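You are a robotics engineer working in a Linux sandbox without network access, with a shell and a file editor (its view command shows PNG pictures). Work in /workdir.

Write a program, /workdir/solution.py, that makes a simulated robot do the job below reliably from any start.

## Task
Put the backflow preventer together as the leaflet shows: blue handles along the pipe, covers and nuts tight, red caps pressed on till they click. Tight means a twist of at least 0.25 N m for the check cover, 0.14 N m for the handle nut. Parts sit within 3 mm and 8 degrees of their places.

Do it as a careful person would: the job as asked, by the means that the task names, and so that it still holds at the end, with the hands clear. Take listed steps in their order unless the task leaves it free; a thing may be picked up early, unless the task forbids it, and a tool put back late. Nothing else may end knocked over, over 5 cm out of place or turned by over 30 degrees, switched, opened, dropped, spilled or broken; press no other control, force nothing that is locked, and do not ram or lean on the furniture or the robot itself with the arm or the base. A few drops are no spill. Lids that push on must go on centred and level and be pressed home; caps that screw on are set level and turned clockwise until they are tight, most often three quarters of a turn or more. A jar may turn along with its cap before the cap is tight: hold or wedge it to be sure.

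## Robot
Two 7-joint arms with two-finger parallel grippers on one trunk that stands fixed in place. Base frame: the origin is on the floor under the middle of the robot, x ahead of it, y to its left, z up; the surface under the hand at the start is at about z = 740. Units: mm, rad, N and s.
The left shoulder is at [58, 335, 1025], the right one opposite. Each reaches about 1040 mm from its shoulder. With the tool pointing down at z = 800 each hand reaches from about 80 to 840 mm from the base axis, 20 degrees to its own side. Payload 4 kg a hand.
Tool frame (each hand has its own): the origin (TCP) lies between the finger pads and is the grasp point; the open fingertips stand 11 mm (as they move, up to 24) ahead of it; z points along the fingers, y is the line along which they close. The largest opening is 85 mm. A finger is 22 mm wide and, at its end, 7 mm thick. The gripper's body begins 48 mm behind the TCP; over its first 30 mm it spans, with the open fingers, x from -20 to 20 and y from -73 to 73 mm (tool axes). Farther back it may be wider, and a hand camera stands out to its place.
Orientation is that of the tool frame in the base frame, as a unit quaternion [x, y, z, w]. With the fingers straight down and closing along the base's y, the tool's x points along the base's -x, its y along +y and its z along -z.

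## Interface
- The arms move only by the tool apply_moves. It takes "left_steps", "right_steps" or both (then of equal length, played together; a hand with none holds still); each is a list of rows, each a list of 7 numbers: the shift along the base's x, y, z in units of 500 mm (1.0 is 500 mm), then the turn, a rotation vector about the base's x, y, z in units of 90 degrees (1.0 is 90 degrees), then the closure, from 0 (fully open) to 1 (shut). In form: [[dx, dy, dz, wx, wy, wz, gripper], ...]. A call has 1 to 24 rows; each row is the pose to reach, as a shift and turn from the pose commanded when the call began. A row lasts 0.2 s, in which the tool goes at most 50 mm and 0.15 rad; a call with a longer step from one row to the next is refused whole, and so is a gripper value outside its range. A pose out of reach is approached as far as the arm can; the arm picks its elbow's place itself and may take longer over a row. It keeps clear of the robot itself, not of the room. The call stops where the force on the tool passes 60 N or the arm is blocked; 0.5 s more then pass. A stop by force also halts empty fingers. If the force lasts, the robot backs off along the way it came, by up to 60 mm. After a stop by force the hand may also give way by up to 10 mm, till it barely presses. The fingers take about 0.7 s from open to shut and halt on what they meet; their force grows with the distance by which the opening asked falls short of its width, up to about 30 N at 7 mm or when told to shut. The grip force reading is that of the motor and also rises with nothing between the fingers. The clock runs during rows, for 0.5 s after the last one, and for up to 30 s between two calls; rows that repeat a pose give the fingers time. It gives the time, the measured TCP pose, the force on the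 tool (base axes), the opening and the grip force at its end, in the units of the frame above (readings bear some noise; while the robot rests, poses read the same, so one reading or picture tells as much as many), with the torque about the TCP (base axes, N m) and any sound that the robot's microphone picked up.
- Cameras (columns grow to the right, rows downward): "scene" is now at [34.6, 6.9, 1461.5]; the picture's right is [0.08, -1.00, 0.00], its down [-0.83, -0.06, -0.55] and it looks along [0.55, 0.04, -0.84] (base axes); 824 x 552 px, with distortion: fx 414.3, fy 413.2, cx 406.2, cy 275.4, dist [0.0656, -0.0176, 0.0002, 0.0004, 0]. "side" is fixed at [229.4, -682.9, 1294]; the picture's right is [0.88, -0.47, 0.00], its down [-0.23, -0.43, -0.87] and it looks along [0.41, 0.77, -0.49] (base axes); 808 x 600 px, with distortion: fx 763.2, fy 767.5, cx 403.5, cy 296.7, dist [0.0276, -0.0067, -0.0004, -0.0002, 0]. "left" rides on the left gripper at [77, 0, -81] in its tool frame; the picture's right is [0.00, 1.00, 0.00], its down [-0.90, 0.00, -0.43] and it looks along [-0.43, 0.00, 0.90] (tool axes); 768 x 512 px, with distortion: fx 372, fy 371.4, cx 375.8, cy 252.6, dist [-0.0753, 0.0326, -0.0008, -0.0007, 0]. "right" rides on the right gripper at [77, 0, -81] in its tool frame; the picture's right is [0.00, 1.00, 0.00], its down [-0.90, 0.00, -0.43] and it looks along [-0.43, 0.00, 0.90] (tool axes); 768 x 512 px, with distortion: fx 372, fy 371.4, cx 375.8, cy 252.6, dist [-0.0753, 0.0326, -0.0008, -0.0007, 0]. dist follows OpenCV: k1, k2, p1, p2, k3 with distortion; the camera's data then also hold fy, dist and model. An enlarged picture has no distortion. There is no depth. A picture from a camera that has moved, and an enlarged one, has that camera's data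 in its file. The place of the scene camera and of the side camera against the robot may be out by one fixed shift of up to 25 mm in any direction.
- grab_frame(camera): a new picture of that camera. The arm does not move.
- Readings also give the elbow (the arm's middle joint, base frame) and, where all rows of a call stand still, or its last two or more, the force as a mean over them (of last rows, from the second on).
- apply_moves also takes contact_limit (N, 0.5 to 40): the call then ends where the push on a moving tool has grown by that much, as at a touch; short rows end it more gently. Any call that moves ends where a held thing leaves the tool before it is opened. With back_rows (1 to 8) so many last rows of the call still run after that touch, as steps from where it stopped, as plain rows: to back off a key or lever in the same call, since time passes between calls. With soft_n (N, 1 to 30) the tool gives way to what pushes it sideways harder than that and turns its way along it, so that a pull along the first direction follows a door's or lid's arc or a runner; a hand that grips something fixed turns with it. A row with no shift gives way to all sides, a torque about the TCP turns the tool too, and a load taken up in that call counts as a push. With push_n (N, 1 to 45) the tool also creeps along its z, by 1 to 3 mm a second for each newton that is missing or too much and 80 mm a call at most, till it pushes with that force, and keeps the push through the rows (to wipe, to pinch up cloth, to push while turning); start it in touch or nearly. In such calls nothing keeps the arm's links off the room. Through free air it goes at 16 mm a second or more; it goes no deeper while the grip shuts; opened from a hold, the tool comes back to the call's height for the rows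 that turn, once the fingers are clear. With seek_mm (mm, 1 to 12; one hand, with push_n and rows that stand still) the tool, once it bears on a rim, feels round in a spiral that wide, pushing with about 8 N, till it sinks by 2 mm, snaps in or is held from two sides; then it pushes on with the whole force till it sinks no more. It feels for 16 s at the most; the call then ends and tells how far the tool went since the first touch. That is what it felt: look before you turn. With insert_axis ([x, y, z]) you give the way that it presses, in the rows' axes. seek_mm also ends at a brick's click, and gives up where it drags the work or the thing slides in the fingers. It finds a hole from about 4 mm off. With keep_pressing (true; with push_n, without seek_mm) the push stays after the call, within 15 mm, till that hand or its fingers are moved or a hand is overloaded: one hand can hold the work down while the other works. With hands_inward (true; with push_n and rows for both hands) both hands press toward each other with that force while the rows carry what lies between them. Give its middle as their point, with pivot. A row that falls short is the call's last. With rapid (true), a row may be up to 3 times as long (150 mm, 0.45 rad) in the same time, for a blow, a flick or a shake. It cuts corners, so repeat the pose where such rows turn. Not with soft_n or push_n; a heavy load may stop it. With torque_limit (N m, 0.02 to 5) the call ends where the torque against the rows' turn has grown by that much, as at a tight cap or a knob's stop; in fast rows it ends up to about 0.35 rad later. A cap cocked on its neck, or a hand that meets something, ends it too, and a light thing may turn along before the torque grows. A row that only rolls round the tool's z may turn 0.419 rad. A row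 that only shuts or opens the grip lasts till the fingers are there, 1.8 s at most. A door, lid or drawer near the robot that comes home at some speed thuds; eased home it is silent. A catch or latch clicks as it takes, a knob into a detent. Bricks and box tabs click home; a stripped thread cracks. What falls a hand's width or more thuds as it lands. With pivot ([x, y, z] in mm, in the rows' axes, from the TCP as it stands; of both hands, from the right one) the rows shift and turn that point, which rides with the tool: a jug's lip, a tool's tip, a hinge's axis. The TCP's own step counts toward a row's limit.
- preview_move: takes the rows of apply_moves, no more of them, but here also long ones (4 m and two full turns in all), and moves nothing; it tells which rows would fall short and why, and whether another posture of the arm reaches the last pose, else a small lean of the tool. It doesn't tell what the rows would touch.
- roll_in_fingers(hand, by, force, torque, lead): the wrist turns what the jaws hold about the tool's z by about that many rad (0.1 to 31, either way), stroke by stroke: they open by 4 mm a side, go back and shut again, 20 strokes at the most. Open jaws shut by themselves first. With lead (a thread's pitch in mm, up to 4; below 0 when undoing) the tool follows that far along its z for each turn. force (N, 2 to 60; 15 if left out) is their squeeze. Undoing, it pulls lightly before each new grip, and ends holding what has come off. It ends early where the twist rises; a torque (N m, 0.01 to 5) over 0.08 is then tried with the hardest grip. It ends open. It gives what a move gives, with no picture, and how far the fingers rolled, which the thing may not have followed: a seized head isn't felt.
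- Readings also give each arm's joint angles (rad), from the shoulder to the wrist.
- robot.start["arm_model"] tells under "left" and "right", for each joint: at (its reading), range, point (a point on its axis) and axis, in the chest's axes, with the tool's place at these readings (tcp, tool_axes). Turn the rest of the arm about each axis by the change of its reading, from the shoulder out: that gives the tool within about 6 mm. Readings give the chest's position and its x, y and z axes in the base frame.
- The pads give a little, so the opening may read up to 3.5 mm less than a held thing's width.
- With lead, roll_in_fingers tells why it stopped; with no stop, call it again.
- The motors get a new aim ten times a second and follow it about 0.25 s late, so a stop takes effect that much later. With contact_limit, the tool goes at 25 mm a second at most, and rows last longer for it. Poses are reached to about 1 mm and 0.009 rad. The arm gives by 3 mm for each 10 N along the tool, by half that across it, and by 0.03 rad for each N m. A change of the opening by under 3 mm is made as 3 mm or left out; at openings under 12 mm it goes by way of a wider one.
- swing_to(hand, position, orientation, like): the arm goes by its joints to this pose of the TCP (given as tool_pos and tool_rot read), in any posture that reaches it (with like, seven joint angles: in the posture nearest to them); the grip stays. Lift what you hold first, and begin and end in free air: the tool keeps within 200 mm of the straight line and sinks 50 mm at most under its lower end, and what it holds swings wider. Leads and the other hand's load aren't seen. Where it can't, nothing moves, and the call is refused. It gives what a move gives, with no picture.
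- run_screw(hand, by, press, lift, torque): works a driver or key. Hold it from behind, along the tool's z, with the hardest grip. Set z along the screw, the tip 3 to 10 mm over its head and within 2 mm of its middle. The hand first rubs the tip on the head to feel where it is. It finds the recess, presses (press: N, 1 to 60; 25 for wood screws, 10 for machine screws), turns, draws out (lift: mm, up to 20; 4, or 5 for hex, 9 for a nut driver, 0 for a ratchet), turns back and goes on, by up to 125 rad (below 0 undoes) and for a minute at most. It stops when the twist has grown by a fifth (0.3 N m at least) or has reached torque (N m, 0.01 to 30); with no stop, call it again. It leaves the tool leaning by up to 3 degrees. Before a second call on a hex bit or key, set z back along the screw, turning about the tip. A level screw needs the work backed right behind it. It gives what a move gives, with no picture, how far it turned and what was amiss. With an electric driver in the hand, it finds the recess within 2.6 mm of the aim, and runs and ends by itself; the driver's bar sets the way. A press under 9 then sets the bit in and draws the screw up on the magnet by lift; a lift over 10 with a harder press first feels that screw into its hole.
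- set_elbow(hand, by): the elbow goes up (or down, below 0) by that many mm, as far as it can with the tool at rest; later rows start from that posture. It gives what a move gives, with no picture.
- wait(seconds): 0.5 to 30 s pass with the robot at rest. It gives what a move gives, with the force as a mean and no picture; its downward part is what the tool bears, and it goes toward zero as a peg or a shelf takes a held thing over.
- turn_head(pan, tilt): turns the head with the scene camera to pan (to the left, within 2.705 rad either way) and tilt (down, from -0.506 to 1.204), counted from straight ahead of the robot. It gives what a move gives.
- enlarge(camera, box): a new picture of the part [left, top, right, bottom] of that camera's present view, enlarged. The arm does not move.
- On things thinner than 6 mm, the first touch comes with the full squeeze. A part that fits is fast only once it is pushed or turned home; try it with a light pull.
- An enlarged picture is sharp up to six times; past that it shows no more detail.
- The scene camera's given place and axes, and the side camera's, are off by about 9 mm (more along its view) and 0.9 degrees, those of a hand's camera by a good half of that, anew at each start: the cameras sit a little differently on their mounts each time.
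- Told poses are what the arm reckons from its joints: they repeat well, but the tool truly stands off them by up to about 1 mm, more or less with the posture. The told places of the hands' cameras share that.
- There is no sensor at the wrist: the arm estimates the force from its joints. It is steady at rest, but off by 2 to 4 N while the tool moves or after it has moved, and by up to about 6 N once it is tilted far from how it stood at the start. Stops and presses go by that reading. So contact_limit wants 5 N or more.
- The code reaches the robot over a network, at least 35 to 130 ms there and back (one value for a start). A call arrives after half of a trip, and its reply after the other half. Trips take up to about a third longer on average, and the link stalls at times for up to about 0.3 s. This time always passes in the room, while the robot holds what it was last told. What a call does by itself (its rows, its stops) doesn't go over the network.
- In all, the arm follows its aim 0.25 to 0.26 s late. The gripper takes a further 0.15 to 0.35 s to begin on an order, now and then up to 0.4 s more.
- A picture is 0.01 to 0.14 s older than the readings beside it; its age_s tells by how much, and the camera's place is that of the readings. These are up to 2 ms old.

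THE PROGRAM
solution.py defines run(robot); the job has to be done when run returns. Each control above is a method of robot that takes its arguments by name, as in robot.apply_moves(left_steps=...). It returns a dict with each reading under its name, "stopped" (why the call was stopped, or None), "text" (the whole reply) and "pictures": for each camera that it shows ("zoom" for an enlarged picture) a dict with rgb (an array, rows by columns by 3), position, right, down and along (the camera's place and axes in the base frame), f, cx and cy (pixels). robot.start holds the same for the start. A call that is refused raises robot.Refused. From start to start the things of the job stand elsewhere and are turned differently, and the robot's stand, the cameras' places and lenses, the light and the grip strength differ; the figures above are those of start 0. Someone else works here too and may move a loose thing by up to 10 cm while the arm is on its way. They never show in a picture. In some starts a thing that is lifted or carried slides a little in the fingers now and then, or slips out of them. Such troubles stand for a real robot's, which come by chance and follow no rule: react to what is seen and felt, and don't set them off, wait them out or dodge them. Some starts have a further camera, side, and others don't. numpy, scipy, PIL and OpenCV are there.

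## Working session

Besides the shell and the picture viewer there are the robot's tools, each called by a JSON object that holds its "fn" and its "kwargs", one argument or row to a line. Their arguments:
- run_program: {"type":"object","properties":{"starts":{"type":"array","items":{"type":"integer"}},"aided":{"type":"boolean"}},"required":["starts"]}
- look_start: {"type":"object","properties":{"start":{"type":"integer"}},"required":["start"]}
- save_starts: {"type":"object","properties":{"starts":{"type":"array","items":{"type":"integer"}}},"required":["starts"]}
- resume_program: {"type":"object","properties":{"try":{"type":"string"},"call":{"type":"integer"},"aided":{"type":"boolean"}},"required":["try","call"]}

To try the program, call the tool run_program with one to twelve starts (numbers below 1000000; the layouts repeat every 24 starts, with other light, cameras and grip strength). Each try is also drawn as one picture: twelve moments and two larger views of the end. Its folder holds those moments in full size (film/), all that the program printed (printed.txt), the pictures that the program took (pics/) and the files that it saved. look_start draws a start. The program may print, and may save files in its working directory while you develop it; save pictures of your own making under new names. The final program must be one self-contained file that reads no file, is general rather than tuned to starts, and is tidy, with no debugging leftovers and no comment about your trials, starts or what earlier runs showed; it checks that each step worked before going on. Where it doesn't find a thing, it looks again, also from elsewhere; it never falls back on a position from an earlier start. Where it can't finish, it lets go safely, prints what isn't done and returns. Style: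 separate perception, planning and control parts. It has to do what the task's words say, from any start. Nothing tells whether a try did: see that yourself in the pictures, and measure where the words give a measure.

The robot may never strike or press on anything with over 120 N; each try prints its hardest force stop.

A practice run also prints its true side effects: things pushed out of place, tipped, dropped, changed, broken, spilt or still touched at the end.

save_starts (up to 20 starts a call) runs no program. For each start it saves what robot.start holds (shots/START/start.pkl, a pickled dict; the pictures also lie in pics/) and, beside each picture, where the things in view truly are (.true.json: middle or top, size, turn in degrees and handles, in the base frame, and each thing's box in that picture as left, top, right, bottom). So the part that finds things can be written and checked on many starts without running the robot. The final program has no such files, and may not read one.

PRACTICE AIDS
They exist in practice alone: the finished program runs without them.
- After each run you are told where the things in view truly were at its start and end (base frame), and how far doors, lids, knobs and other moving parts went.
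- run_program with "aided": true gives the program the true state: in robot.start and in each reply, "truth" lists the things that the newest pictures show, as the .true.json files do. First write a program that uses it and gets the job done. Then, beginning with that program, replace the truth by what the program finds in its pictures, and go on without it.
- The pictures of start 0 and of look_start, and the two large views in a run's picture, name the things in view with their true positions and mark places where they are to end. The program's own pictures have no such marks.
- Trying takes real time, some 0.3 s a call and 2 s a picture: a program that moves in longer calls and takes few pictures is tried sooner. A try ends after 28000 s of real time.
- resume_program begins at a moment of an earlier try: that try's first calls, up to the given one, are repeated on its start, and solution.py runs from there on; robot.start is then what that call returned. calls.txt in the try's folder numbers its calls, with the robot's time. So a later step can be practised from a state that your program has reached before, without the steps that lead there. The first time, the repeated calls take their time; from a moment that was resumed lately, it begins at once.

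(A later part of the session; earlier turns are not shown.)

```bash
cd /workdir && cat src/40_arm.py src/42_plan.py
```

```text
# ======================================================================================
# Planning: what an arm can reach, and by which way
# ======================================================================================

DOWN = np.diag([-1.0, 1.0, -1.0])


def tool_rot(yaw, lean=(0, 0, 0)):
    """The tool turned by yaw from its resting orientation, then leant by a horizontal rotation vector."""
    return turn(lean) @ turn(yaw * UP) @ DOWN


def yaw_and_lean(rot):
    lean = rotvec_of(swing(-UP, rot[:, 2])) if rot[2, 2] > -1 + 1e-10 else np.zeros(3)
    return heading((turn(-lean) @ rot @ DOWN)[:, 0]), lean


class Reach:
    """A shoulder-elbow-wrist model of one arm, with the elbow up."""

    def __init__(self, model, chest):
        point = np.array(model["point"])
        self.shoulder = point[1] + chest
        self.upper, self.fore = length(point[3] - point[1]), length(point[5] - point[3])
        self.hand = length(model["tcp"] - point[5])
        self.roll_sign = -np.sign(np.dot(model["axis"][6], np.array(model["tool_axes"])[2]))
        self.bend_limit = model["range"][5][1]

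    def wrist(self, tool):
        return tool[:3, 3] - self.hand * tool[:3, 2]

    def azimuth(self, point):
        return heading(point - self.shoulder)

    def elbow(self, tool):
        line = self.wrist(tool) - self.shoulder
        span, along = length(line), unit(line)
        near = min((span ** 2 + self.upper ** 2 - self.fore ** 2) / (2 * span), self.upper)
        return self.shoulder + near * along + np.sqrt(self.upper ** 2 - near ** 2) * unit(UP - along[2] * along)

    def ring(self, tool):
        """The wrist's level distance from the shoulder, and the least and most that it may be at that height."""
        line = self.wrist(tool) - self.shoulder
        least = max(280 ** 2 - line[2] ** 2, self.fore ** 2 - (self.upper - line[2]) ** 2, 150 ** 2) ** 0.5
        return length(line[:2]), least, max((self.upper + self.fore - 12) ** 2 - line[2] ** 2, 0) ** 0.5

    def spare(self, tool):
        """How far, in mm, the pose is from being out of reach; below zero if it is."""
        out, least, most = self.ring(tool)
        bend = angle_between(self.wrist(tool) - self.elbow(tool), tool[:3, 2])
        return min(most - out, out - least, (self.bend_limit - 0.08 - bend) * 200)

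    def strain(self, *tools):
        """A cost for working in these poses: it grows near the arm's limits and is infinite past them."""
        spare = min(self.spare(tool) for tool in tools)
        twist = abs(self.twist(tools[0])) if spare > 0 else np.inf
        return 0.3 * max(25 - spare, 0) + 0.5 * twist + 10 * max(twist - 2.4, 0) if twist < 2.9 else np.inf

    def pulled_in(self, tool):
        """The nearest pose at this height that the arm reaches with ease."""
        out, least, most = self.ring(tool)
        return shifted(tool, (np.clip(out, least + 20, most - 6) - out) * level(self.azimuth(self.wrist(tool))))

    def twist(self, tool):
        """The last joint's angle: zero with the camera on the far side, growing with yaw."""
        across = np.cross(level(self.azimuth(self.wrist(tool))), UP)
        hinge = np.cross(tool[:3, 2], unit(self.wrist(tool) - self.elbow(tool)))
        hinge = hinge * np.sign(hinge @ across) + 0.1 * across
        return float(np.arctan2(hinge @ tool[:3, 0], hinge @ tool[:3, 1])) * -1

    def way(self, start, goal, twist_now, step, turn_step):
        """Poses from start to goal that turn the way round which the last joint allows."""
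        (yaw0, lean0), (yaw1, lean1) = yaw_and_lean(start[:3, :3]), yaw_and_lean(goal[:3, :3])
        by = wrap(yaw1 - yaw0)
        twist = twist_now + wrap(self.twist(start) - twist_now)
        swung = wrap(self.azimuth(self.wrist(goal)) - self.azimuth(self.wrist(start)))
        if abs(twist + by - swung) > np.pi + 0.15 * (abs(by) < 0.5):
            by -= 2 * np.pi * np.sign(twist + by - swung)
        count = int(np.ceil(max(length(goal[:3, 3] - start[:3, 3]) / step,
                                np.hypot(by, length(lean1 - lean0)) / turn_step, 1)))
        return [pose(start[:3, 3] + (goal[:3, 3] - start[:3, 3]) * t,
                     tool_rot(yaw0 + by * t, lean0 + (lean1 - lean0) * t))
                for t in np.arange(1, count + 1) / count]


# ======================================================================================
# Planning: routes, viewpoints, grips, and where to set a part down
# ======================================================================================

def box_points(low, high, step):
    """Points on the faces of a box."""
    points = np.array(list(itertools.product(*(np.linspace(a, b, int(np.ceil((b - a) / step)) + 1)
                                               for a, b in zip(low, high)))))
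    return points[((points == low) | (points == high)).any(1)]


@lru_cache(None)
def finger_points(opening):
    gap, tip = opening / 2, fingertip(opening)
    finger = np.vstack([box_points((-11, gap, tip - 14), (11, gap + 7.5, tip), 4),
                        box_points((-11, gap, tip - 44), (11, gap + 15, tip - 14), 8),
                        box_points((-18, gap, -48), (18, min(gap + 38, 73), tip - 44), 12)])
    return np.vstack([finger, finger * (1, -1, 1)])


HAND_POINTS = np.vstack([box_points(low, high, 16) for low, high in (
    ((-20, -73, -78), (20, 73, -48)), ((-40, -45, -160), (45, 45, -78)), ((45, -22, -120), (105, 22, -68)),
    ((-45, -47, -190), (78, 47, -158)), ((-45, -45, -340), (45, 45, -190)))])


class Terrain:
    """A map of heights, which tells how far points stay above it."""

    def __init__(self, heights, solids=()):
        self.heights = heights.copy()
        for shape, where in solids:
            stamp(self.heights, shape, where)
        self.widened = lru_cache(None)(lambda by: cv2.dilate(self.heights, disc(by)))

    def gap(self, where, points, aside=0):
        points = apply(where, points)
        return float((points[:, 2] - self.widened(aside)[cells(points)]).min())


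class Scene:
    """What is known of the table: the ground, the body, the parts on it, and the loose ones."""

    def __init__(self):
        self.ground, self.body = None, None
        self.fitted = {}            # (kind, place): the part's pose in the body's frame
        self.loose, self.dismissed, self.pegs = [], [], []

    def assembly(self, without=None):
        return [(BODY, self.body)] + [(key[0].shape, self.body @ where)
                                      for key, where in self.fitted.items() if key != without]

    def terrain(self, without=None):
        if self.ground is None:
            return Terrain(np.full(MAP_SHAPE, TALL - 30, np.float32))
        return Terrain(self.ground.heights,
                       self.assembly() + self.pegs + [part.solid for part in self.loose if part is not without])

    def free_places(self, kind):
        return [place for place in kind.places if (kind, place) not in self.fitted]

    def parts(self, kind):
        return [part for part in self.loose if part.kind is kind]


def route(reach, terrain, points, start, goal, twist):
    """Poses from start to goal, like a string pulled taut over what these points of the tool would touch."""
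    way = [start, *map(reach.pulled_in, reach.way(start, goal, twist, 17, 0.06)[:-1]), goal]
    for _ in range(2):
        heights = np.array([min(p[2, 3] + max(25 - terrain.gap(p, points, 12), 0), TALL + 70) for p in way])
        for _ in range(len(way) ** 2):
            heights[1:-1] = np.maximum(heights[1:-1], (heights[:-2] + heights[2:]) / 2)
        way = [reach.pulled_in(shifted(p, (z - p[2, 3]) * UP)) if z > p[2, 3] + 1 else p for p, z in zip(way, heights)]
    way = way[:-1:2] + way[-1:]
    return way[way[0] is start:] + ([] if way[-1] is goal else [way[-1], goal])


def viewpoint(target, azimuth, elevation, distance):
    """The tool's pose from which the camera sees the target a little above the middle of its picture."""
    rot = turn(azimuth * UP) @ turn((np.pi / 2 - CAMERA_PITCH - elevation) * Y) @ DOWN
    return pose(target - rot @ apply(CAMERA_MOUNT, distance * unit(np.array([0, -0.1, 1]))), rot)


def viewpoints(reach, terrain, target, count, twist, used=()):
    """So many poses to look at the target from, unlike each other and unlike the views used so far."""
    options = []
    for azimuth, elevation, distance in itertools.product(range(0, 360, 20), (40, 52, 64.5, 77), (190, 250, 320)):
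        tool = viewpoint(target, np.radians(azimuth), np.radians(elevation), distance)
        strain = reach.strain(tool)
        if strain < np.inf and terrain.gap(tool, np.vstack([HAND_POINTS, finger_points(60)]), 12) > 20:
            sight = apply(tool, CAMERA_MOUNT[:3, 3]) - target
            hidden = terrain.gap(pose(target), np.outer(np.linspace(0.2, 1, 25), sight)) < 0
            options.append((strain / 6 + distance / 80 + ((elevation - 60) / 25) ** 2 + 3 * hidden
                            + 0.15 * abs(reach.twist(tool) - twist), unit(sight), tool))
    sights, chosen = [unit(view.eye - target) for view in used], []
    for _ in range(count if options else 0):
        _, sight, tool = min(options, key=lambda option: option[0] + sum(
            4 * np.exp(-(angle_between(option[1], other) / 0.5) ** 2) for other in sights))
        sights.append(sight)
        chosen.append(tool)
    chosen.sort(key=reach.twist)
    return chosen[::-1] if chosen and 2 * twist > reach.twist(chosen[0]) + reach.twist(chosen[-1]) else chosen


def survey_poses(side, round_number):
    """Poses high over one side of the table. Each round looks from other places."""
    shift = np.array([(0, 0), (-25, 70), (20, -60)][round_number % 3])
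    rows = (230, 500) if side == "left" else (-30, -310)
    stops = [(420, 5), (560, 20), (720, 28)]
    return [pose((*(shift + (x, y)).clip((410, -400), (720, 520)), 1010), tool_rot(np.pi, -np.radians(lean) * Y))
            for y, order in zip(rows, (1, -1)) for x, lean in stops[::order]]


def parking_pose(side):
    return pose((400, 470 if side == "left" else -450, 1000), tool_rot(np.pi))


# ---- Bringing the body within reach

def reach_margin(reaches, body):
    """How well the body's places can be reached from above: each by some hand, and each pair by one hand each."""
    spare = {place: [reach.spare(pose(apply(body, (*place, 150)), DOWN)) for reach in reaches]
             for place in COCKS + CHAMBERS + STEMS}
    shared = min(max(min(spare[a][0], spare[b][1]), min(spare[a][1], spare[b][0])) for a, b in (CHAMBERS, STEMS))
    return 3 * min(min(map(max, spare.values())), 25) + min(shared, 25)


def plan_slide(reaches, scene):
    """The shift of the body over bare table that best brings it within reach."""
    footprint = np.zeros(MAP_SHAPE, np.float32)
    stamp(footprint, block((-174, -74, 0), (174, 74, 1)), scene.body)
    free = cv2.morphologyEx(np.uint8(scene.ground.bare | (footprint > 0)), cv2.MORPH_CLOSE, disc(2))
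    room = cv2.distanceTransform(free, cv2.DIST_L2, 5) * CELL
    rim = apply(scene.body, box_points((-160, -60, 0), (160, 60, 1), 8))
    best = (reach_margin(reaches, scene.body) + 35, np.zeros(3))
    for shift in itertools.product(range(-280, 41, 10), range(-200, 201, 10), [0.0]):
        shift = np.array(shift)
        gaps = room[cells(rim + np.linspace(0, 1, 20)[:, None, None] * shift)].min(1)
        if gaps.min() >= min(gaps[0], 10) - 1:
            score = reach_margin(reaches, shifted(scene.body, shift)) + min(gaps[-1], 30) / 2 - 0.15 * length(shift)
            best = max(best, (score, shift), key=lambda pair: pair[0])
    return best[1]


def slide_grip(reach, body, shift):
    """The cost and the tool's pose for dragging the body with a finger in each chamber."""
    middle, options = apply(body, (0, 0, 83)), []
    for lean, side in itertools.product((0, 0.1, 0.2), (1, -1)):
        tool = pose(middle, tool_rot(heading(body[:3, 0]) + side * np.pi / 2,
                                     lean * level(reach.azimuth(middle) - np.pi / 2)))
        options.append((reach.strain(tool, tool @ pose(-42 * UP), shifted(tool, shift)) + 80 * lean, tool))
    return min(options, key=lambda option: option[0])


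# ---- Taking a part to its place

def assign(reaches, scene, kind):
    """Which loose part of this kind to take next, with which arm, and to which place."""
    def effort(part, place, reach):
        at_part = reach.spare(pose(part.middle + 70 * UP, DOWN))
        at_place = reach.spare(pose(apply(scene.body, (*place, kind.entry + 56)), DOWN))
        return (max(20 - at_part, 0) * (0.3 if at_part > -130 else 3) + 0.3 * max(25 - at_place, 0)
                + 60 * (at_place < 0) + 0.01 * length(part.middle - reach.shoulder))

    def best_arm(part, place):
        return min((effort(part, place, reach), arm) for arm, reach in enumerate(reaches))

    parts = scene.parts(kind)
    pairs = min((list(zip(parts, places)) for places in itertools.permutations(scene.free_places(kind))),
                key=lambda pairs: sum(best_arm(*pair)[0] for pair in pairs))
    part, place = min(pairs, key=lambda pair: best_arm(*pair))
    return part, best_arm(part, place)[1], place


@dataclass(eq=False)
class Grip:
    """A way to take a part. Grips of one family differ only by a turn about the part's axis."""
    part: Part
    hold: Hold
    tool: np.ndarray                # in the part's frame
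    opening: float
    family: tuple
    cost: float

    @property
    def pose(self):
        return self.part.pose @ self.tool

    @property
    def approach(self):
        """The pose from which the fingers come straight down on the part."""
        nearest = apply(inverse(self.tool), self.part.kind.shape.vertices)[:, 2].min()
        ahead = 18 if self.hold is WALL_PINCH else fingertip(self.opening) - nearest + 8
        return self.pose @ pose(-ahead * UP)


def aspects(part):
    """The part's equivalent poses that are worth planning with; a round one gets a level y axis."""
    both = [part, part.flipped()] if part.kind.two_way else [part]
    for aspect in both:
        if len(both) == 1 or aspect.tilt < np.radians(110):
            spin = 0 if part.kind.spin or aspect.tilt < 0.01 else heading(aspect.pose[2, :3])
            yield Part(part.kind, aspect.pose @ pose(rot=turn(spin * UP)), part.match)


def on_peg(part):
    return part.kind in (GASKET, NUT) and part.foot > BOARD + 4


def pad_grips(part):
    """Grips with the part between the pads."""
    for hold in part.kind.holds:
        tip = fingertip(hold.width)
        pad = np.array(list(itertools.product((-11, 11), [0], (tip, tip - 38))))
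        for line, pitch in itertools.product(hold.lines, range(-180, 180, 10)):
            rot = tool_rot(np.radians(line - 90)) @ turn(np.radians(pitch) * Y)
            if (part.pose[:3, :3] @ rot)[2, 2] < -np.cos(np.radians(47)):
                for (rank, height), depth in itertools.product(enumerate(hold.heights), (7, 5, 3.5, 2)):
                    tool = pose(height * UP + (depth - tip) * rot[:, 2], rot)
                    if apply(tool, pad)[:, 2].min() > hold.floor:
                        yield Grip(part, hold, tool, hold.width + 10, (id(hold), pitch, height, depth),
                                   3 * rank + 0.8 * (7 - depth) + 0.02 * abs(pitch))


def wall_grips(part):
    """Grips that pinch a ring's wall from within and without, with the hand leaning outward."""
    roll = np.radians(36)
    for out in map(level, np.radians(np.arange(0, 360, 15))):
        rot = tool_rot(heading(out) + np.pi / 2, roll * np.cross(UP, out))
        across = out * np.cos(roll) - UP * np.sin(roll)
        tip = 13.7 * out + 0.9 * UP + WALL_PINCH.width / 2 * across
        for side in (0, np.pi):
            yield Grip(part, WALL_PINCH, pose(tip - fingertip(WALL_PINCH.width) * rot[:, 2], rot @ turn(side * UP)),
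                       15, (side,), 0.0)


def rated_grips(reach, terrain, part, tried):
    """The grips that the arm can take, the best first. Those like one that has failed count for less."""
    grips = []
    for aspect in aspects(part):
        for grip in wall_grips(aspect) if part.kind is GASKET and on_peg(part) else pad_grips(aspect):
            tool, fingers = grip.pose, finger_points(grip.opening)
            gap = min(terrain.gap(tool, fingers), terrain.gap(tool, finger_points(grip.hold.width)))
            if gap > -6 and terrain.gap(tool, HAND_POINTS, 6) > 4:
                grip.cost += (reach.strain(tool, grip.approach, shifted(tool, 25 * UP))
                              + 20 * angle_between(tool[:3, 2], -UP) ** 2 + 15 * max(1.15 - gap, 0)
                              + sum(3 * (terrain.gap(tool, fingers, aside) < min(gap, 0) - 2) for aside in (4, 10))
                              + sum(20 * (abs(old[:3, 1] @ tool[:3, 1]) > 0.9 and old[:3, 2] @ tool[:3, 2] > 0.95)
                                    for old in tried if length(old[:3, 3] - tool[:3, 3]) < 40))
                grips.append(grip)
    return sorted((grip for grip in grips if grip.cost < np.inf), key=lambda grip: grip.cost)


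@dataclass
class Setting:
    """Where a held part is to be brought, and how far above that it has to be let go."""
    cost: float = np.inf
    target: np.ndarray = None
    drop: float = 0.0
    place: tuple = None             # the place on the body, or None for a spot on the table


def best_setting(reach, terrain, hold, held, targets, slack, rises):
    """The best of these poses to bring a part to, that is held at this pose in the tool's frame."""
    best, grip = Setting(), inverse(held)
    fingers = np.vstack([finger_points(hold.width), finger_points(hold.width + 8)])
    if hold is WALL_PINCH:
        fingers = fingers[np.hypot(*apply(grip, fingers)[:, :2].T) > 21]
    for target in targets:
        tool = target @ grip
        drop = max(0.8 - terrain.gap(tool, fingers), 4 - terrain.gap(tool, HAND_POINTS, 6), 0)
        if drop <= slack + 0.3:
            cost = (reach.strain(tool, *(shifted(tool, by * UP) for by in rises)) + 1.2 * drop
                    + 20 * angle_between(tool[:3, 2], -UP) ** 2)
            if cost < best.cost:
                best = Setting(cost, target, drop)
    return best


def fitting(reach, terrain, body, kind, place, hold, held):
    """How to fit a held part to its place."""
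    if angle_between(held[:3, 2], -UP) > hold.pitch:
        return Setting()
    spins = (0, 180) if kind is HANDLE else range(0, 360, 15)
    targets = [body @ pose((*place, kind.rest), turn(np.radians(spin) * UP)) for spin in spins]
    setting = best_setting(reach, terrain, hold, held, targets, kind.slack, [kind.entry + 6 - kind.rest])
    setting.place = place
    return setting


def free_spots(reaches, scene, terrain, near):
    """Spots of bare table with room round them, which both arms reach if may be, each with its cost."""
    free = cv2.morphologyEx(np.uint8(scene.ground.bare), cv2.MORPH_CLOSE, disc(2)) & (terrain.heights <= TABLE)
    room, spots = cv2.distanceTransform(free, cv2.DIST_L2, 5) * CELL, []
    for row, column in np.argwhere(room[::20, ::20] > 35) * 20:
        point = cell_points(row, column, TABLE)
        spare = [reach.spare(pose(point + 90 * UP, DOWN)) for reach in reaches]
        spots.append((0.2 * max(30 - min(spare), 0) + max(30 - max(spare), 0) + 0.2 * max(80 - room[row, column], 0)
                      + 0.01 * length(point - near), point))
    return sorted(spots, key=lambda spot: spot[0])


def laying_down(reach, terrain, spots, kind, hold, held, tilt):
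    """How to set a held part on the table with this tilt, so that it can be taken anew."""
    best, line = Setting(), unit(held[1, :3] * (1, 1, 0))
    for rot in [turn(side * tilt * line) for side in ((1, -1) if tilt else (1,))]:
        if (rot @ held[:3, :3].T)[2, 2] > -np.cos(np.radians(76)):
            continue
        lift = -(kind.shape.vertices @ rot[2]).min()
        for cost, point in spots[:12]:
            if cost < best.cost:
                targets = [pose(point + lift * UP, turn(np.radians(yaw) * UP) @ rot) for yaw in range(0, 360, 30)]
                setting = best_setting(reach, terrain, hold, held, targets, 4, [25])
                setting.cost += cost
                best = min(best, setting, key=lambda option: option.cost)
    return best


def plan_transfer(reaches, arm, scene, part, place, tried):
    """The best grip on a part and what to do with it: fit it if may be, else stand it or lay it on the table."""
    reach, terrain = reaches[arm], scene.terrain(without=part)
    grips, spots = rated_grips(reach, terrain, part, tried), free_spots(reaches, scene, terrain, part.middle)
    ways = [(0, lambda grip: fitting(reach, terrain, scene.body, part.kind, place, grip.hold, inverse(grip.tool)))]
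    for extra, tilt in ((50, 0), (120, np.pi / 2))[:1 + (part.tilt > 2 and not part.kind.two_way)]:
        ways.append((extra, lambda grip, tilt=tilt: laying_down(reach, terrain, spots, part.kind, grip.hold,
                                                                inverse(grip.tool), tilt)))
    best = (np.inf, None, None)
    for extra, way in ways:
        settings = {}
        for grip in itertools.takewhile(lambda grip: grip.cost + extra < best[0], grips):
            if grip.family not in settings:
                settings[grip.family] = way(grip)
            if grip.cost + extra + settings[grip.family].cost < best[0]:
                best = (grip.cost + extra + settings[grip.family].cost, grip, way)
    return best[1], best[2] and best[2](best[1])
```

```bash
cd /workdir && cat src/60_hand.py src/62_look.py
```

```text
# ======================================================================================
# Control: one hand
# ======================================================================================

class Setback(Exception):
    """A step did not go as planned; it may be tried again."""


class Missing(Setback):
    """A thing is not where it was thought to be."""


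class Link:
    """The robot's controls, with its latest readings and the sounds that it has heard."""

    def __init__(self, robot):
        self.robot, self.readings, self.sounds = robot, robot.start, []

    def call(self, control, **arguments):
        try:
            reply = getattr(self.robot, control)(**arguments)
        except self.robot.Refused as refusal:
            raise Setback(f"{control} was refused: {refusal}") from refusal
        if "left_tool_pos" in reply:
            self.readings = reply
        self.sounds += [line for line in reply["text"].splitlines() if line.startswith("heard")]
        trace(self, control, arguments, reply)  #DEV
        return reply


class Hand:
    """Moves one arm and its gripper, and keeps track of the pose last commanded and of what it holds."""

    def __init__(self, link, side):
        self.link, self.side = link, side
        start = link.robot.start
        self.reach = Reach(start["arm_model"][side], np.array(start["chest position"]))
        self.posture = self.reading("joint angles")
        self.aim, self.asked = self.pose, min(self.opening, 85.0)
        self.mount, self.lens = CAMERA_MOUNT, start["pictures"][side]
        self.tint = table_tint(self.lens["rgb"])
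        self.load, self.hold = None, None       # the part held, with its pose in the tool's frame, and how
        self.taken = None                       # that part as it was taken, or as it last slid to

    def reading(self, name):
        return np.array(self.link.readings[f"{self.side}_{name}"], float)

    @property
    def pose(self):
        return pose(self.reading("tool_pos"), Rotation.from_quat(self.reading("tool_rot")).as_matrix())

    @property
    def opening(self):
        return float(self.reading("opening"))

    @property
    def twist(self):
        return self.reach.roll_sign * self.reading("joint angles")[6]

    @property
    def pinching(self):
        """Whether something keeps the fingers from closing as far as they were asked to."""
        return self.opening > self.asked + 1.0

    @property
    def points(self):
        """Points on the hand and its load, in the tool's frame."""
        load = [apply(self.load.pose, self.load.kind.shape.vertices)] if self.load else []
        return np.vstack([HAND_POINTS, finger_points(round(self.opening)), finger_points(round(self.asked)), *load])

    def play(self, poses, **options):
        """Runs through the poses, in as few calls as may be. Tells why it stopped short, if it did."""
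        while poses:
            rows = [np.r_[(p[:3, 3] - self.aim[:3, 3]) / 500,
                          rotvec_of(p[:3, :3] @ self.aim[:3, :3].T) / (np.pi / 2), 1 - self.asked / 85]
                    for p in poses[:24]]
            count = next((k + 1 for k, row in enumerate(rows) if length(row[3:6]) > 1.7), len(rows))
            reply = self.link.call("apply_moves", **options,
                                   **{f"{self.side}_steps": [row.tolist() for row in rows[:count]]})
            why = reply["stopped"] or ("a pose was out of reach" if "out of reach" in reply["text"] else None)
            if why and "held thing left" in why and self.pinching:
                count = 1 + int(np.argmin([length(p[:3, 3] - self.pose[:3, 3]) + 100 * length(p[:3, :3] - self.pose[:3, :3])
                                           for p in poses[:count]]))
                self.aim, poses = self.pose, poses[count:]
                poses = self.reach.way(self.aim, poses[0], self.twist, 40, 0.125) + poses[1:] if poses else []
            elif why or "push_n" in options:
                self.aim = self.pose
                return why
            else:
                self.aim, poses = poses[count - 1], poses[count:]
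        return None

    def line(self, *goals, step=42.0):
        """The rows' poses for going through the goals in straight lines."""
        poses, twist = [self.aim], self.twist
        for goal in goals:
            way = self.reach.way(poses[-1], goal, twist, step, 0.13)
            for p in way:
                twist += wrap(self.reach.twist(p) - twist)
            poses += way
        return poses[1:]

    def move(self, *goals, step=42.0):
        """Moves through the goals and comes to rest at the last."""
        why = self.play(self.line(*goals, step=step) + [goals[-1]] * 2)
        if not why and length(self.pose[:3, 3] - self.aim[:3, 3]) > 1.2:
            self.aim = self.pose
            why = self.play(self.line(goals[-1], step=10) + [goals[-1]] * 2)
        if why:
            raise Setback(why)
        self.aim = nudged(self.aim, 0.3 * np.r_[self.pose[:3, 3] - self.aim[:3, 3],
                                                rotvec_of(self.pose[:3, :3] @ self.aim[:3, :3].T)])

    def adjust(self, goal):
        """A short move that brings the measured pose, not the commanded one, to the goal."""
        self.move(goal @ inverse(self.pose) @ self.aim, step=8)

    def feel(self, by, limit=6.0, step=2.0):
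        """Moves by this shift till something is touched. Gives the distance left."""
        count, goal = int(np.clip(np.ceil(length(by) / step), 1, 22)), self.pose[:3, 3] + by
        why = self.play([shifted(self.aim, by * min(k / count, 1)) for k in range(1, count + 2)], contact_limit=limit)
        if why and "out of reach" in why:
            raise Setback(why)
        return max(float((goal - self.pose[:3, 3]) @ unit(by)), 0.0) if why else 0.0

    def push(self, force, **options):
        """Presses straight down for a moment."""
        self.play([self.aim] * 6, push_n=force, insert_axis=[0, 0, -1], **options)

    def grip(self, opening):
        self.asked = float(np.clip(opening, 0, 85))
        self.play([self.aim] * 2)

    def use(self, control, **arguments):
        """Calls one of the robot's own routines for this hand, and gives its report."""
        reply = self.link.call(control, hand=self.side, **arguments)
        self.aim = self.pose
        return reply["text"]

    def picture(self, box=None):
        """A view through the hand's camera: the whole of it, or this box of pixels enlarged."""
        if box is None:
            picture = self.link.call("grab_frame", camera=self.side)["pictures"][self.side]
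        else:
            picture = self.link.call("enlarge", camera=self.side, box=[int(v) for v in box])["pictures"]["zoom"]
        keep(self, picture, box)  #DEV
        return View(picture, self.pose, self.mount, self.tint, self.opening)

    def close_up(self, point, span):
        """An enlarged view, span mm high, round this point."""
        local = apply(inverse(self.pose @ self.mount), point)
        size = np.array(np.shape(self.lens["rgb"])[1::-1])
        half = size / size[1] * np.clip(round(span * self.lens["f"] / local[2] / 4) * 2, size[1] // 12, size[1] // 2)
        middle = np.clip(np.round(local[:2] / local[2] * self.lens["f"] + (self.lens["cx"], self.lens["cy"])),
                         half, size - half)
        return self.picture([*(middle - half), *(middle + half)])


# ======================================================================================
# Control: getting about and looking
# ======================================================================================

class Lookout:
    """Moves the hands over the table, one at a time, and keeps the scene up to date from their cameras."""

    def __init__(self, robot):
        self.link, self.scene, self.surveys = Link(robot), Scene(), 0
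        self.hands = [Hand(self.link, side) for side in ("left", "right")]
        self.reaches = [hand.reach for hand in self.hands]

    def go(self, hand, goal):
        hand.move(*route(hand.reach, self.scene.terrain(), hand.points, hand.aim, goal, hand.twist))

    def park(self, hand):
        rest = parking_pose(hand.side)
        if length(hand.aim[:3, 3] - rest[:3, 3]) > 20:
            try:
                self.go(hand, rest)
            except Setback:
                self.unwind(hand)

    def unwind(self, hand):
        """Brings an arm that has run into its limits back to its parking pose and its first posture."""
        rest = parking_pose(hand.side)
        hand.play(hand.line(shifted(hand.aim, max(960 - hand.aim[2, 3], 0) * UP)))
        hand.use("swing_to", position=rest[:3, 3].tolist(), like=[*hand.posture[:6], 0.0],
                 orientation=Rotation.from_matrix(rest[:3, :3]).as_quat().tolist())

    def travel(self, hand, goal):
        self.park(self.hands[hand is self.hands[0]])
        self.go(hand, goal)

    def survey(self):
        """Looks over the whole table, finds the body and maps the ground. Gives the views."""
        TAG[0] = "survey"  #DEV
        scene, views, first = self.scene, [], self.scene.ground is None
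        for hand in self.hands:
            if not hand.load:
                hand.asked = 0.0
            for stop in survey_poses(hand.side, self.surveys):
                self.travel(hand, stop)
                views.append(hand.picture())
        self.surveys += 1
        shape = sum((kind.shape.at(where[:3, 3], where[:3, :3]) for (kind, _), where in scene.fitted.items()), BODY)
        fit = find_body(Survey(views), shape, MOUNT_DOUBT if any(hand.mount is CAMERA_MOUNT for hand in self.hands) else None)
        say("survey body", fit.pose[:3, 3], np.degrees(heading(fit.pose[:3, 0])), fit.match)  #DEV
        if fit.match < 0.4:
            raise Missing("the body was not found")
        scene.body = fit.pose
        scene.ground = map_ground(Survey(views, scene.assembly()), scene.body)
        return views

    def take_stock(self):
        """Finds the parts that are still to be fitted."""
        scene = self.scene
        survey = Survey(self.survey(), [(PIPEWORK, scene.body), *scene.assembly()[1:]])
        wanted = {kind: len(scene.free_places(kind)) for kind in LEAFLET}
        scene.loose = find_parts(survey, scene.ground, wanted, scene.dismissed)
        say("stock", *["%s%s t%.0f r%.2f;" % (p.kind.name, p.middle.round(), np.degrees(p.tilt), p.rating) for p in scene.loose])  #DEV
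        note(ground=(scene.ground.heights.astype(np.int16), scene.ground.bare), body=scene.body, loose=[(p.kind.name, p.pose) for p in scene.loose])  #DEV

    def look_round(self, hand, target, count, span, used=(), wide=False):
        """Close-ups of a point from so many sides, each after a wide view if that is asked for."""
        views = []
        for stop in viewpoints(hand.reach, self.scene.terrain(), target, count, hand.twist, used):
            self.travel(hand, stop)
            if wide:
                views.append(hand.picture())
            views.append(hand.close_up(target, span))
        if not views:
            raise Setback("there is no place to look from")
        return views

    def calibrate(self, hand, count):
        """Learns how the hand's camera sits on its mount, by looking at the body from all round."""
        TAG[0] = "calibrate"  #DEV
        scene = self.scene
        views = self.look_round(hand, apply(scene.body, (0, 0, 60)), count, 130, wide=True)
        fit, mount = fit_mount(views, scene.body, scene.assembly()[1:])
        say("calibrate", hand.side, fit.pose[:3, 3], np.degrees(rotvec_of(fit.pose[:3, :3])), "match %.2f" % fit.match, (inverse(CAMERA_MOUNT) @ mount)[:3, 3], np.degrees(rotvec_of((inverse(CAMERA_MOUNT) @ mount)[:3, :3])))  #DEV
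        if fit.match < 0.35:
            raise Missing("the body is not where it was")
        scene.body, hand.mount = fit.pose, mount

    def inspect(self, hand, kind, near, hiders):
        """The part that close-ups show near a point, and those close-ups."""
        views = []
        for count in (2, 1):
            views += self.look_round(hand, near, count, 2 * kind.radius + 50, views)
            part = refit(recognise(kind, views, near, 13, hiders), views, hiders)
            say("inspect", kind.name, part.middle, "moved", part.middle - near, "foot %.1f tilt %.1f match %.2f out %.2f" % (part.foot, np.degrees(part.tilt), part.match, standing_out(part, views)))  #DEV
            note(what="inspect", kind=kind.name, pose=part.pose, views=len(views))  #DEV
            if part.match > 0.5 and part.tilt < 0.02:
                break
        return part, views

    def check_load(self, hand):
        """Measures how the part sits in the hand, and gives the picture."""
        if not hand.pinching:
            raise Missing(f"the {hand.load.kind.name} is not in the hand")
        view = hand.close_up(apply(hand.pose, hand.load.middle), 90)
        if hand.hold.squeeze < 10:
            steady, slid = (fit_load(hand.taken, hand.hold, view, play) for play in (1, 4))
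            say("load", hand.load.kind.name, *["shift %s turn %s match %.2f" % (f.pose[:3, 3] - hand.taken.pose[:3, 3], np.degrees(rotvec_of(f.pose[:3, :3] @ hand.taken.pose[:3, :3].T)).round(1), f.match) for f in (steady, slid)[:1 + (slid.match > steady.match + 0.03)]])  #DEV
            if slid.match > steady.match + 0.06 or length(steady.middle - hand.taken.middle) > 2.5:
                hand.taken = slid if slid.match > 0.3 else hand.taken
                steady = fit_load(hand.taken, hand.hold, view)
            note(what="load", kind=hand.load.kind.name, pose=hand.pose @ steady.pose)  #DEV
            if steady.match > 0.25:
                hand.load = steady
        return view

    def check_body(self, hand, views=()):
        """Measures where the body stands, from a new wide view and any others from the same place."""
        scene = self.scene
        hiders = scene.assembly()[1:] + ([(hand.load.kind.shape, hand.pose @ hand.load.pose)] if hand.load else [])
        fit = fit_shape(BODY, scene.body, [hand.picture(), *views], [2, 2, 1, 0.002, 0.002, 0.01],
                        [2, 1, 0.6, 0.4] if views else [5, 3, 1.5, 0.8], hiders, stance=0)
        say("body", fit.pose[:3, 3] - scene.body[:3, 3], np.degrees(rotvec_of(fit.pose[:3, :3] @ scene.body[:3, :3].T)), "z %.2f match %.2f" % (fit.pose[2, 3], fit.match))  #DEV
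        note(what="body", kind="body", pose=fit.pose)  #DEV
        if fit.match > 0.3:
            scene.body = pose(fit.pose[:3, 3], turn(heading(fit.pose[:3, 0]) * UP))
        return fit.match > 0.3

    def check_place(self, hand, kind, place):
        """The part as it is seen at its place: from where the hand is, and if in doubt from elsewhere too."""
        scene = self.scene
        hiders, where = scene.assembly(without=(kind, place)), scene.body @ pose((*place, kind.home))
        middle = apply(where, kind.middle)
        if length(hand.pose[:3, 3] - middle) < 110:
            part = fit_at_place(kind, where, [hand.close_up(middle, 2 * kind.radius + 40)], hiders)
            report(part, scene.body, place)  #DEV
            if sits_home(part, scene.body, place) and part.match > 0.45 and kind is not GASKET:
                return part
        found, views = self.inspect(hand, kind, middle + 3 * UP, hiders)
        part = fit_at_place(kind, where, views, hiders)
        report(part, scene.body, place), report(found, scene.body, place)  #DEV
        return found if found.match > part.match + 0.05 else part
```

```bash
cd /workdir && cat src/64_handle.py src/66_job.py; cat devrun.py mk.sh brief.sh t_inv.py
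```

```text
# ======================================================================================
# Control: handling the body and the parts
# ======================================================================================

class Fitter(Lookout):
    """Takes parts and fits them, by sight and by feel."""

    def __init__(self, robot):
        super().__init__(robot)
        self.tried = []             # the tool's poses in grips that have failed

    def slide_body(self, hand, shift):
        """Drags the body over the table, with a finger in each of its chambers."""
        TAG[0] = "slide"  #DEV
        tool = slide_grip(hand.reach, self.scene.body, shift)[1]
        hand.asked = 72.0
        self.travel(hand, tool @ pose(-42 * UP))
        if not self.check_body(hand):
            raise Missing("the body is not where it was")
        tool = slide_grip(hand.reach, self.scene.body, shift)[1]
        if hand.feel(tool[:3, 3] - hand.pose[:3, 3], 8, 4) > 8:
            raise Setback("the fingers did not enter the chambers")
        hand.grip(0)
        held, way = inverse(hand.pose) @ self.scene.body, unit(shift)
        if hand.opening > 45:
            hand.play(hand.line(shifted(hand.aim, 5 * UP), shifted(hand.aim, 5 * UP + shift + 14 * way), step=2.5))
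            hand.play([shifted(hand.aim, -16 * way - 5 * UP)] * 3)
            body = hand.pose @ held
            self.scene.body = pose((*body[:2, 3], TABLE), turn(heading(body[:3, 0]) * UP))
        hand.grip(72)
        hand.move(hand.aim @ pose(-45 * UP))

    def pick(self, hand, part, grip, views):
        """Takes the part, after a last look at it from just above."""
        hand.asked = grip.opening
        self.travel(hand, grip.approach)
        view = hand.close_up(part.middle, 2 * part.kind.radius + 40)
        here = refit(grip.part, [view], shift=0.7)
        grip.part = refit(grip.part, [*views, view])
        say("last look match %.2f all %.2f" % (here.match, grip.part.match), grip.part.middle - part.middle)  #DEV
        note(what="last", kind=part.kind.name, pose=grip.part.pose)  #DEV
        if here.match < 0.5 * part.match:
            raise Setback(f"the {part.kind.name} has moved")
        self.tried.append(grip.pose)
        if grip.hold is WALL_PINCH:
            hand.adjust(shifted(grip.approach, 3 * UP))
            hand.feel(grip.pose[:3, 3] + 3 * UP - hand.pose[:3, 3], step=4)
            hand.feel(-6 * UP, 5, 0.7)
        else:
            hand.adjust(grip.approach)
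            if hand.feel(grip.pose[:3, 3] - hand.pose[:3, 3], step=3) > 2.5:
                raise Setback(f"the fingers met something beside the {part.kind.name}")
        hand.grip(grip.hold.width - grip.hold.squeeze)
        if not hand.pinching or hand.opening > grip.hold.width + 3:
            raise Setback(f"the fingers did not close on the {part.kind.name} as planned")
        off = (inverse(hand.pose) @ grip.pose)[:3, 3] * (1, grip.hold is WALL_PINCH, 1)
        if hand.feel(25 * UP, 15, 3) > 5 and hand.pinching:
            raise Setback(f"the {part.kind.name} is stuck")
        hand.load = hand.taken = Part(part.kind, pose(off) @ inverse(grip.tool))
        hand.hold = grip.hold
        self.scene.loose.remove(part)
        if on_peg(part):
            self.scene.pegs.append((rod(part.kind.radius - 2, -10, 4), pose(part.middle)))
        self.check_load(hand)

    def lower(self, hand, by):
        """Lowers the load by so much, or till it touches. Gives the distance left."""
        left = hand.feel(-by * UP)
        if not hand.pinching:
            raise Missing(f"the {hand.load.kind.name} has slipped from the hand")
        return left

    def release(self, hand):
        """Opens the fingers and draws back. Gives the part as it was let go."""
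        part = Part(hand.load.kind, hand.pose @ hand.load.pose)
        hand.grip(hand.hold.width + 8)
        hand.load = None
        hand.move(hand.aim @ pose(-30 * UP), step=8)
        return part

    def lay_down(self, hand, setting=None):
        """Sets the load on the table; with no plan, on the best spot that there is for it."""
        scene, load = self.scene, hand.load
        TAG[0] = "lay " + load.kind.name  #DEV
        if setting is None:
            terrain = scene.terrain()
            spots = free_spots(self.reaches, scene, terrain, hand.pose[:3, 3])
            settings = (laying_down(hand.reach, terrain, spots, load.kind, hand.hold, load.pose, tilt)
                        for tilt in (0, np.pi / 2))
            setting = next((setting for setting in settings if setting.target is not None), None)
        if setting is None:
            raise Setback(f"there is no spot for the {load.kind.name}")
        self.travel(hand, shifted(setting.target, (setting.drop + 15) * UP) @ inverse(load.pose))
        self.lower(hand, 15.5)
        scene.loose.append(self.release(hand))

    def line_up(self, hand, target, height):
        """Brings the load right over its place at this height; target is its pose there in the body's frame."""
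        for _ in range(3):
            if not self.check_body(hand, [self.check_load(hand)]):
                raise Missing("the body is not where it was")
            part, tool = shifted(self.scene.body @ target, (height - target[2, 3]) * UP), hand.pose
            askew = angle_between(hand.load.pose[:3, 2], -UP)
            if askew > hand.hold.pitch + 0.03:
                raise Setback(f"the {hand.load.kind.name} has turned in the fingers")
            goal = part @ inverse(hand.load.pose)
            if hand.load.kind.tight:
                goal = pose(part[:3, 3] - hand.aim[:3, :3] @ hand.load.pose[:3, 3], hand.aim[:3, :3])
            say("correct", goal[:3, 3] - tool[:3, 3], np.degrees(rotvec_of(goal[:3, :3] @ tool[:3, :3].T)))  #DEV
            hand.adjust(goal)
            if length((goal - tool)[:3, 3]) < 2:
                return

    def insert(self, hand, setting):
        """Carries the load to its place and lowers it as far as it goes by a light push."""
        scene, kind = self.scene, hand.load.kind
        target, hover = inverse(scene.body) @ setting.target, kind.entry + 6

        def over(height):
            return shifted(scene.body @ target, (height - kind.rest) * UP) @ inverse(hand.load.pose)

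        def short():
            return (hand.pose @ hand.load.pose)[2, 3] - scene.body[2, 3] - kind.rest - setting.drop

        self.travel(hand, hand.reach.pulled_in(over(max(hover, 118))))
        if not self.check_body(hand):
            raise Missing("the body is not where it was")
        for attempt in range(4):
            hand.move(over(hover), step=15)
            self.line_up(hand, target, hover)
            self.lower(hand, short() + (1.5 if setting.drop == 0 else 0))
            say("lowered short %.2f" % short(), (inverse(scene.body) @ hand.pose @ hand.load.pose)[:2, 3] - setting.place)  #DEV
            if short() > kind.snag and hand.load.tilt > 2.7 and kind not in (SPRING, GASKET):
                if attempt < 2:
                    self.wiggle(hand)
                else:
                    hand.push(9, seek_mm=2.5)
                say("eased short %.2f" % short())  #DEV
            if short() < kind.snag:
                return
        raise Setback(f"the {kind.name} does not go in")

    def wiggle(self, hand):
        """Turns the load to and fro under a light push, so that it slips past an edge or finds its square."""
        pivot = hand.pose[:3, :3] @ hand.load.pose[:3, 3]
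        turns = [0.04, 0.08, 0.12, 0.08, 0.04, 0, -0.04, -0.08, -0.12, -0.08, -0.04, 0, 0, 0]
        hand.play([pose(hand.aim[:3, 3], turn(by * UP) @ hand.aim[:3, :3]) for by in turns],
                  push_n=6, insert_axis=[0, 0, -1], pivot=pivot.tolist())

    def stand_over(self, hand, place, height, opening, lines):
        """Brings the empty hand upright over a place, its fingertips at this height, closing along one of the lines."""
        scene, terrain = self.scene, self.scene.terrain()
        tools = [scene.body @ pose((*place, height + fingertip(opening)), tool_rot(line - np.pi / 2)) for line in lines]
        tool = min(tools, key=lambda tool: min(hand.reach.strain(tool), 1e3) + 3 * abs(hand.reach.twist(tool) - hand.twist))
        local = inverse(scene.body) @ tool
        hand.asked = opening
        self.travel(hand, tool)
        self.check_body(hand)
        hand.adjust(scene.body @ local)

    def click_cap(self, hand, place):
        """Presses a cap with the closed fingertips, ever harder till it clicks. Tells whether it is on."""
        self.stand_over(hand, place, CAP.rest + 28, 0, np.radians(np.arange(0, 360, 15)))
        touched = hand.feel(-19 * UP, 5) > 0
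        for force in (20, 32, 45) if touched else ():
            hand.push(force)
            say("cap top %.2f" % (hand.pose[2, 3] - fingertip(0) - self.scene.body[2, 3]), self.link.sounds)  #DEV
            if any("snap" in sound or "click" in sound for sound in self.link.sounds):
                break
        self.withdraw(hand)
        return touched

    def withdraw(self, hand):
        """Lifts the empty hand, and opens it for a look at the work."""
        hand.move(shifted(hand.aim, 35 * UP), step=10)
        hand.grip(60)

    def straddle(self, hand, part, place, height):
        """Puts the open fingers on either side of a threaded part whose underside is at this height."""
        hold, body = part.kind.holds[0], self.scene.body
        tips = hold.floor + 1 + max(height - (4 if part.kind is NUT else 0), part.kind.home)
        upright = tool_rot(yaw_and_lean(hand.aim[:3, :3])[0])
        hand.adjust(pose(apply(body, (*place, tips + fingertip(hold.width))), upright))

    def regrip(self, hand, part, place):
        """Brings the open fingers round a threaded part, in line with its flats."""
        kind, local = part.kind, inverse(self.scene.body) @ part.pose
        self.stand_over(hand, place, local[2, 3] + 2 * kind.middle[2] + 8, kind.holds[0].width + 12,
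                        heading(local[:3, 0]) + np.radians(FLATS))
        self.straddle(hand, part, place, local[2, 3])

    def screw_down(self, hand, part, place):
        """Turns the part between the fingers clockwise, following it down. Tells whether it got tight."""
        kind, text = part.kind, ""
        height, hand.load = (inverse(self.scene.body) @ part.pose)[2, 3], None
        while height > kind.home - 6 and "torque asked" not in text and "on nothing" not in text:
            if text:
                self.straddle(hand, part, place, height)
            torque = kind.tight * (1.8 if height > kind.home - 2.5 else 1.4)
            text = hand.use("roll_in_fingers", by=7.5, force=25, torque=torque, lead=kind.lead)
            hand.asked = max(hand.opening, kind.holds[0].width + 8)
            rolled = sum(map(float, re.findall(r"fingers rolled: ([\d.]+)", text)))
            height -= max(rolled, 2) * kind.lead / (2 * np.pi)
            say("rolled %.1f height %.1f tips %.2f" % (rolled, height, hand.pose[2, 3] - fingertip(kind.holds[0].width) - self.scene.body[2, 3]))  #DEV
        self.withdraw(hand)
        return "torque asked" in text

    def unscrew(self, hand, part, place):
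        """Backs off a part that has jammed on its thread."""
        kind = part.kind
        depth = max(kind.rest - (inverse(self.scene.body) @ part.pose)[2, 3], 0)
        self.regrip(hand, part, place)
        hand.use("roll_in_fingers", by=-min(3 + 2 * np.pi * depth / kind.lead, 30), force=40, lead=-kind.lead)
        hand.grip(kind.holds[0].width + 10)
        self.withdraw(hand)

    def work_gasket(self, hand, place, ring):
        """Centres a ring that hangs on its seat between the fingers, and presses it down round the seat."""
        local = inverse(self.scene.body) @ ring.pose
        line = heading(local[:3, 3] - (*place, 0) + 20 * local[:3, 2] * -np.sign(local[2, 2]))
        for way in (line, line + np.pi / 2):
            self.stand_over(hand, place, 102, 60, [way, way + np.pi])
            hand.feel((84.5 - 102 + fingertip(45) - fingertip(60)) * UP, 5, 3)
            hand.grip(45)
            hand.grip(52)
            hand.move(self.scene.body @ pose((*place, 101 + fingertip(38.5)), self.scene.body[:3, :3].T @ hand.aim[:3, :3]), step=8)
            hand.grip(38.5)
            say("pressed gasket left %.2f" % hand.feel((86.5 - 101) * UP, 9))  #DEV
            hand.close_up(apply(self.scene.body, (*place, 88)), 85)  #DEV
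            self.withdraw(hand)


# ======================================================================================
# Control: the job
# ======================================================================================

class Job(Fitter):
    """Goes through the leaflet's steps in order, and checks each part before it takes the next."""

    def __init__(self, robot):
        super().__init__(robot)
        self.stale = True           # whether the scene has to be surveyed anew
        self.doubt = None           # the hand, kind and place of a part that may or may not have got there

    def get_ready(self):
        """Finds the body, draws it within reach, calibrates the cameras on it, and finds the parts."""
        scene = self.scene
        if any(hand.mount is CAMERA_MOUNT for hand in self.hands):
            self.survey()
        else:
            self.take_stock()
        chambers_open = len(scene.free_places(POPPET)) == len(CHAMBERS)
        shift = plan_slide(self.reaches, scene) if chambers_open else np.zeros(3)
        say("slide", shift)  #DEV
        if shift.any():
            hand = min(self.hands, key=lambda hand: slide_grip(hand.reach, scene.body, shift)[0])
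            self.calibrate(hand, 3)
            self.slide_body(hand, shift)
        if shift.any() or not scene.loose:
            for hand in sorted(self.hands, key=lambda hand: hand.aim[2, 3]):
                self.calibrate(hand, 5)
            self.take_stock()
        self.stale = False

    def secure(self, hand, kind, place, fast=False):
        """Looks at a place, and presses or turns the part there till it is home. Tells whether one is seen."""
        scene, fast = self.scene, fast or not (kind is CAP or kind.tight)
        scene.fitted[kind, place] = pose((*place, kind.home))
        try:
            for attempt in range(6):
                part = self.check_place(hand, kind, place)
                home = fast and sits_home(part, scene.body, place)
                if home or attempt == 5 or not convincing(part) or not is_started(part, scene.body, place):
                    break
                if kind is GASKET:
                    self.work_gasket(hand, place, part)
                elif kind is CAP:
                    fast = self.click_cap(hand, place)
                elif fast:
                    fast = self.unscrew(hand, part, place)
                else:
                    self.regrip(hand, part, place)
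                    fast = self.screw_down(hand, part, place)
        finally:
            del scene.fitted[kind, place]
        if home:
            scene.fitted[kind, place] = inverse(scene.body) @ part.pose if kind.tight else pose((*place, kind.home))
        elif convincing(part):
            print(f"A {kind.name} does not sit right and has to be taken again.")
            scene.loose.insert(0, part)
        self.doubt = None
        return convincing(part)

    def advance(self, kind):
        """Takes one part of this kind to its place, or to a spot from which that can be done."""
        scene = self.scene
        if not scene.parts(kind):
            raise Missing(f"no {kind.name} was found")
        seen, arm, place = assign(self.reaches, scene, kind)
        hand = self.hands[arm]
        TAG[0] = kind.name; say("=====", kind.name, hand.side, place, seen.middle.round(), self.link.readings["time"], "real %.0f" % (time.time() - T0))  #DEV
        hand.asked = 40.0
        part, views = self.inspect(hand, kind, seen.middle, scene.assembly())
        scene.loose.remove(seen)
        if not convincing(part):
            scene.dismissed.append(seen)
            raise Missing(f"the {kind.name} is not where it was seen")
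        scene.loose.append(part)
        grip, setting = plan_transfer(self.reaches, arm, scene, part, place, self.tried)
        if grip is None:
            raise Setback(f"there is no way to take the {kind.name}")
        say("plan", grip.family[1:], "w", grip.hold.width, "cost %.1f lean %.0f" % (grip.cost, np.degrees(angle_between(grip.pose[:3, 2], -UP))), "->", setting.place or setting.target[:3, 3], "cost %.1f drop %.1f lean %.0f" % (setting.cost, setting.drop, np.degrees(angle_between((setting.target @ grip.tool)[:3, 2], -UP))))  #DEV
        self.pick(hand, part, grip, views)
        if not setting.place:
            return self.lay_down(hand, setting)
        self.doubt = hand, kind, place
        self.link.sounds.clear()
        self.insert(hand, setting)
        if kind.tight:
            hand.push(6)
            tight = self.screw_down(hand, Part(kind, scene.body @ pose((*place, kind.rest))), place)
        else:
            self.release(hand)
            hand.grip(60)
        if not self.secure(hand, kind, place, kind.tight and tight):
            self.doubt = hand, kind, place
            raise Missing(f"the {kind.name} is not seen at its place")

    def recover(self):
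        """Leaves both hands empty and clear of everything."""
        for hand in self.hands:
            try:
                if hand.load and hand.pinching:
                    self.lay_down(hand)
                elif hand.aim[2, 3] < TALL - 60:
                    self.stale |= bool(hand.load)
                    hand.load = None
                    hand.grip(hand.opening + 8)
                    hand.move(hand.reach.pulled_in(hand.aim @ pose(-30 * UP)), step=8)
            except Setback as setback:
                print(f"While clearing the {hand.side} hand: {setback}")
                self.stale = True
                if not hand.load:
                    self.unwind(hand)
            if not hand.pinching:
                hand.load = None

    def do_step(self, kind):
        """Fits all parts of one kind. Tells whether that was done."""
        for _ in range(len(kind.places) + 14):
            if not self.scene.free_places(kind):
                break
            try:
                if any(hand.load for hand in self.hands):
                    self.recover()
                if self.stale:
                    self.get_ready()
                if self.doubt:
                    self.secure(*self.doubt)
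                else:
                    self.advance(kind)
            except Setback as setback:
                print(f"Setback at the {kind.name}s: {setback}")
                say("SETBACK", kind.name, type(setback).__name__, setback)  #DEV
                self.stale |= isinstance(setback, Missing)
                self.recover()
        return not self.scene.free_places(kind)

    def run(self):
        for kind in LEAFLET:
            if kind.name in SKIP: continue  #DEV
            if not self.do_step(kind):
                if GO_ON: self.doubt = None; continue  #DEV
                break
        self.recover()
        for hand in self.hands:
            self.park(hand)
        left = [f"{len(self.scene.free_places(kind))} {kind.name}(s)" for kind in LEAFLET if self.scene.free_places(kind)]
        print("Not fitted: " + ", ".join(left) if left else "The backflow preventer is put together.")


def run(robot):
    Job(robot).run()
def run(robot):
    try: Job(robot).run()
    except Exception: import traceback; say(traceback.format_exc()); print("EXC")
    finally: save()
#!/bin/bash
cat src/[0-9]*.py "$@" > solution.py; python3 -m py_compile solution.py
#!/bin/bash
# one line a part
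grep "=====\|lowered\|eased\|rolled [0-9]\|at place\|SETBACK\|pressed\|cap top\|^plan\|Traceback\|Error" runs/$1/say.txt | grep -v "^  \." | sed 's/=====/\n=/; s/lowered short/ls/; s/at place [a-z]*/@/; s/match//; s/ yaw [-0-9]*//; s/^plan (0, [^)]*) w [0-9.]* cost [0-9.]* lean 0 -> ([^)]*) cost [0-9.]* drop 0.0 lean 0//; s/rolled/r/; s/height/h/; s/  */ /g' | tr '\n' ' ' | sed 's/ = /\n/g' | cut -c1-${2:-400}; echo
from dv import *
import truth as T
cal=pickle.load(open('tmp/cal.pkl','rb'))
def world(s):
    L=load(f'022_start{s}'); V=[logview(l,cal[s,l['cam']]) for l in L]
    B=find_body(Survey(V)).pose; S=Survey(V,[(BODY,B)]); return V,B,Survey(V,[(PIPEWORK,B)]),map_ground(S,B)
if __name__=='__main__':
  for s in map(int,sys.argv[1:]):
    V,B,S,g=world(s); t0=time.time()
    P=find_parts(S,g,{k:len(k.places) for k in LEAFLET},[]); out=[]
    for k in LEAFLET:
        th=[t for t in T.things(s) if t['name'].endswith(k.name)]; o=k.name[:4]; hit=0
        for r in [p for p in P if p.kind is k]:
            t=min(th,key=lambda t:length(r.middle-t['centre'])); d=length(r.middle-t['centre']); hit+=d<12; tl=np.degrees(r.tilt)
            o+=' %.2f'%r.rating+(('[d%.0f]'%d if d>3 else '')+('[t%d:%d]'%(tl,t['tilt']) if abs(tl-t['tilt'])>6 else '') if d<12 else '(%d,%d t%d)'%(*r.middle[:2],tl))
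        e=find_parts.extra[k]
        out.append(o+(' MISS' if hit<len(th) else '')+(' >%.2f'%e[0].rating if e else ''))
    print(s,' | '.join(out),round(time.time()-t0),'s',flush=True)
    pickle.dump((B,g.heights,g.bare,[(p.kind.name,p.pose) for p in P]),open(f'tmp/world{s}.pkl','wb'))
```

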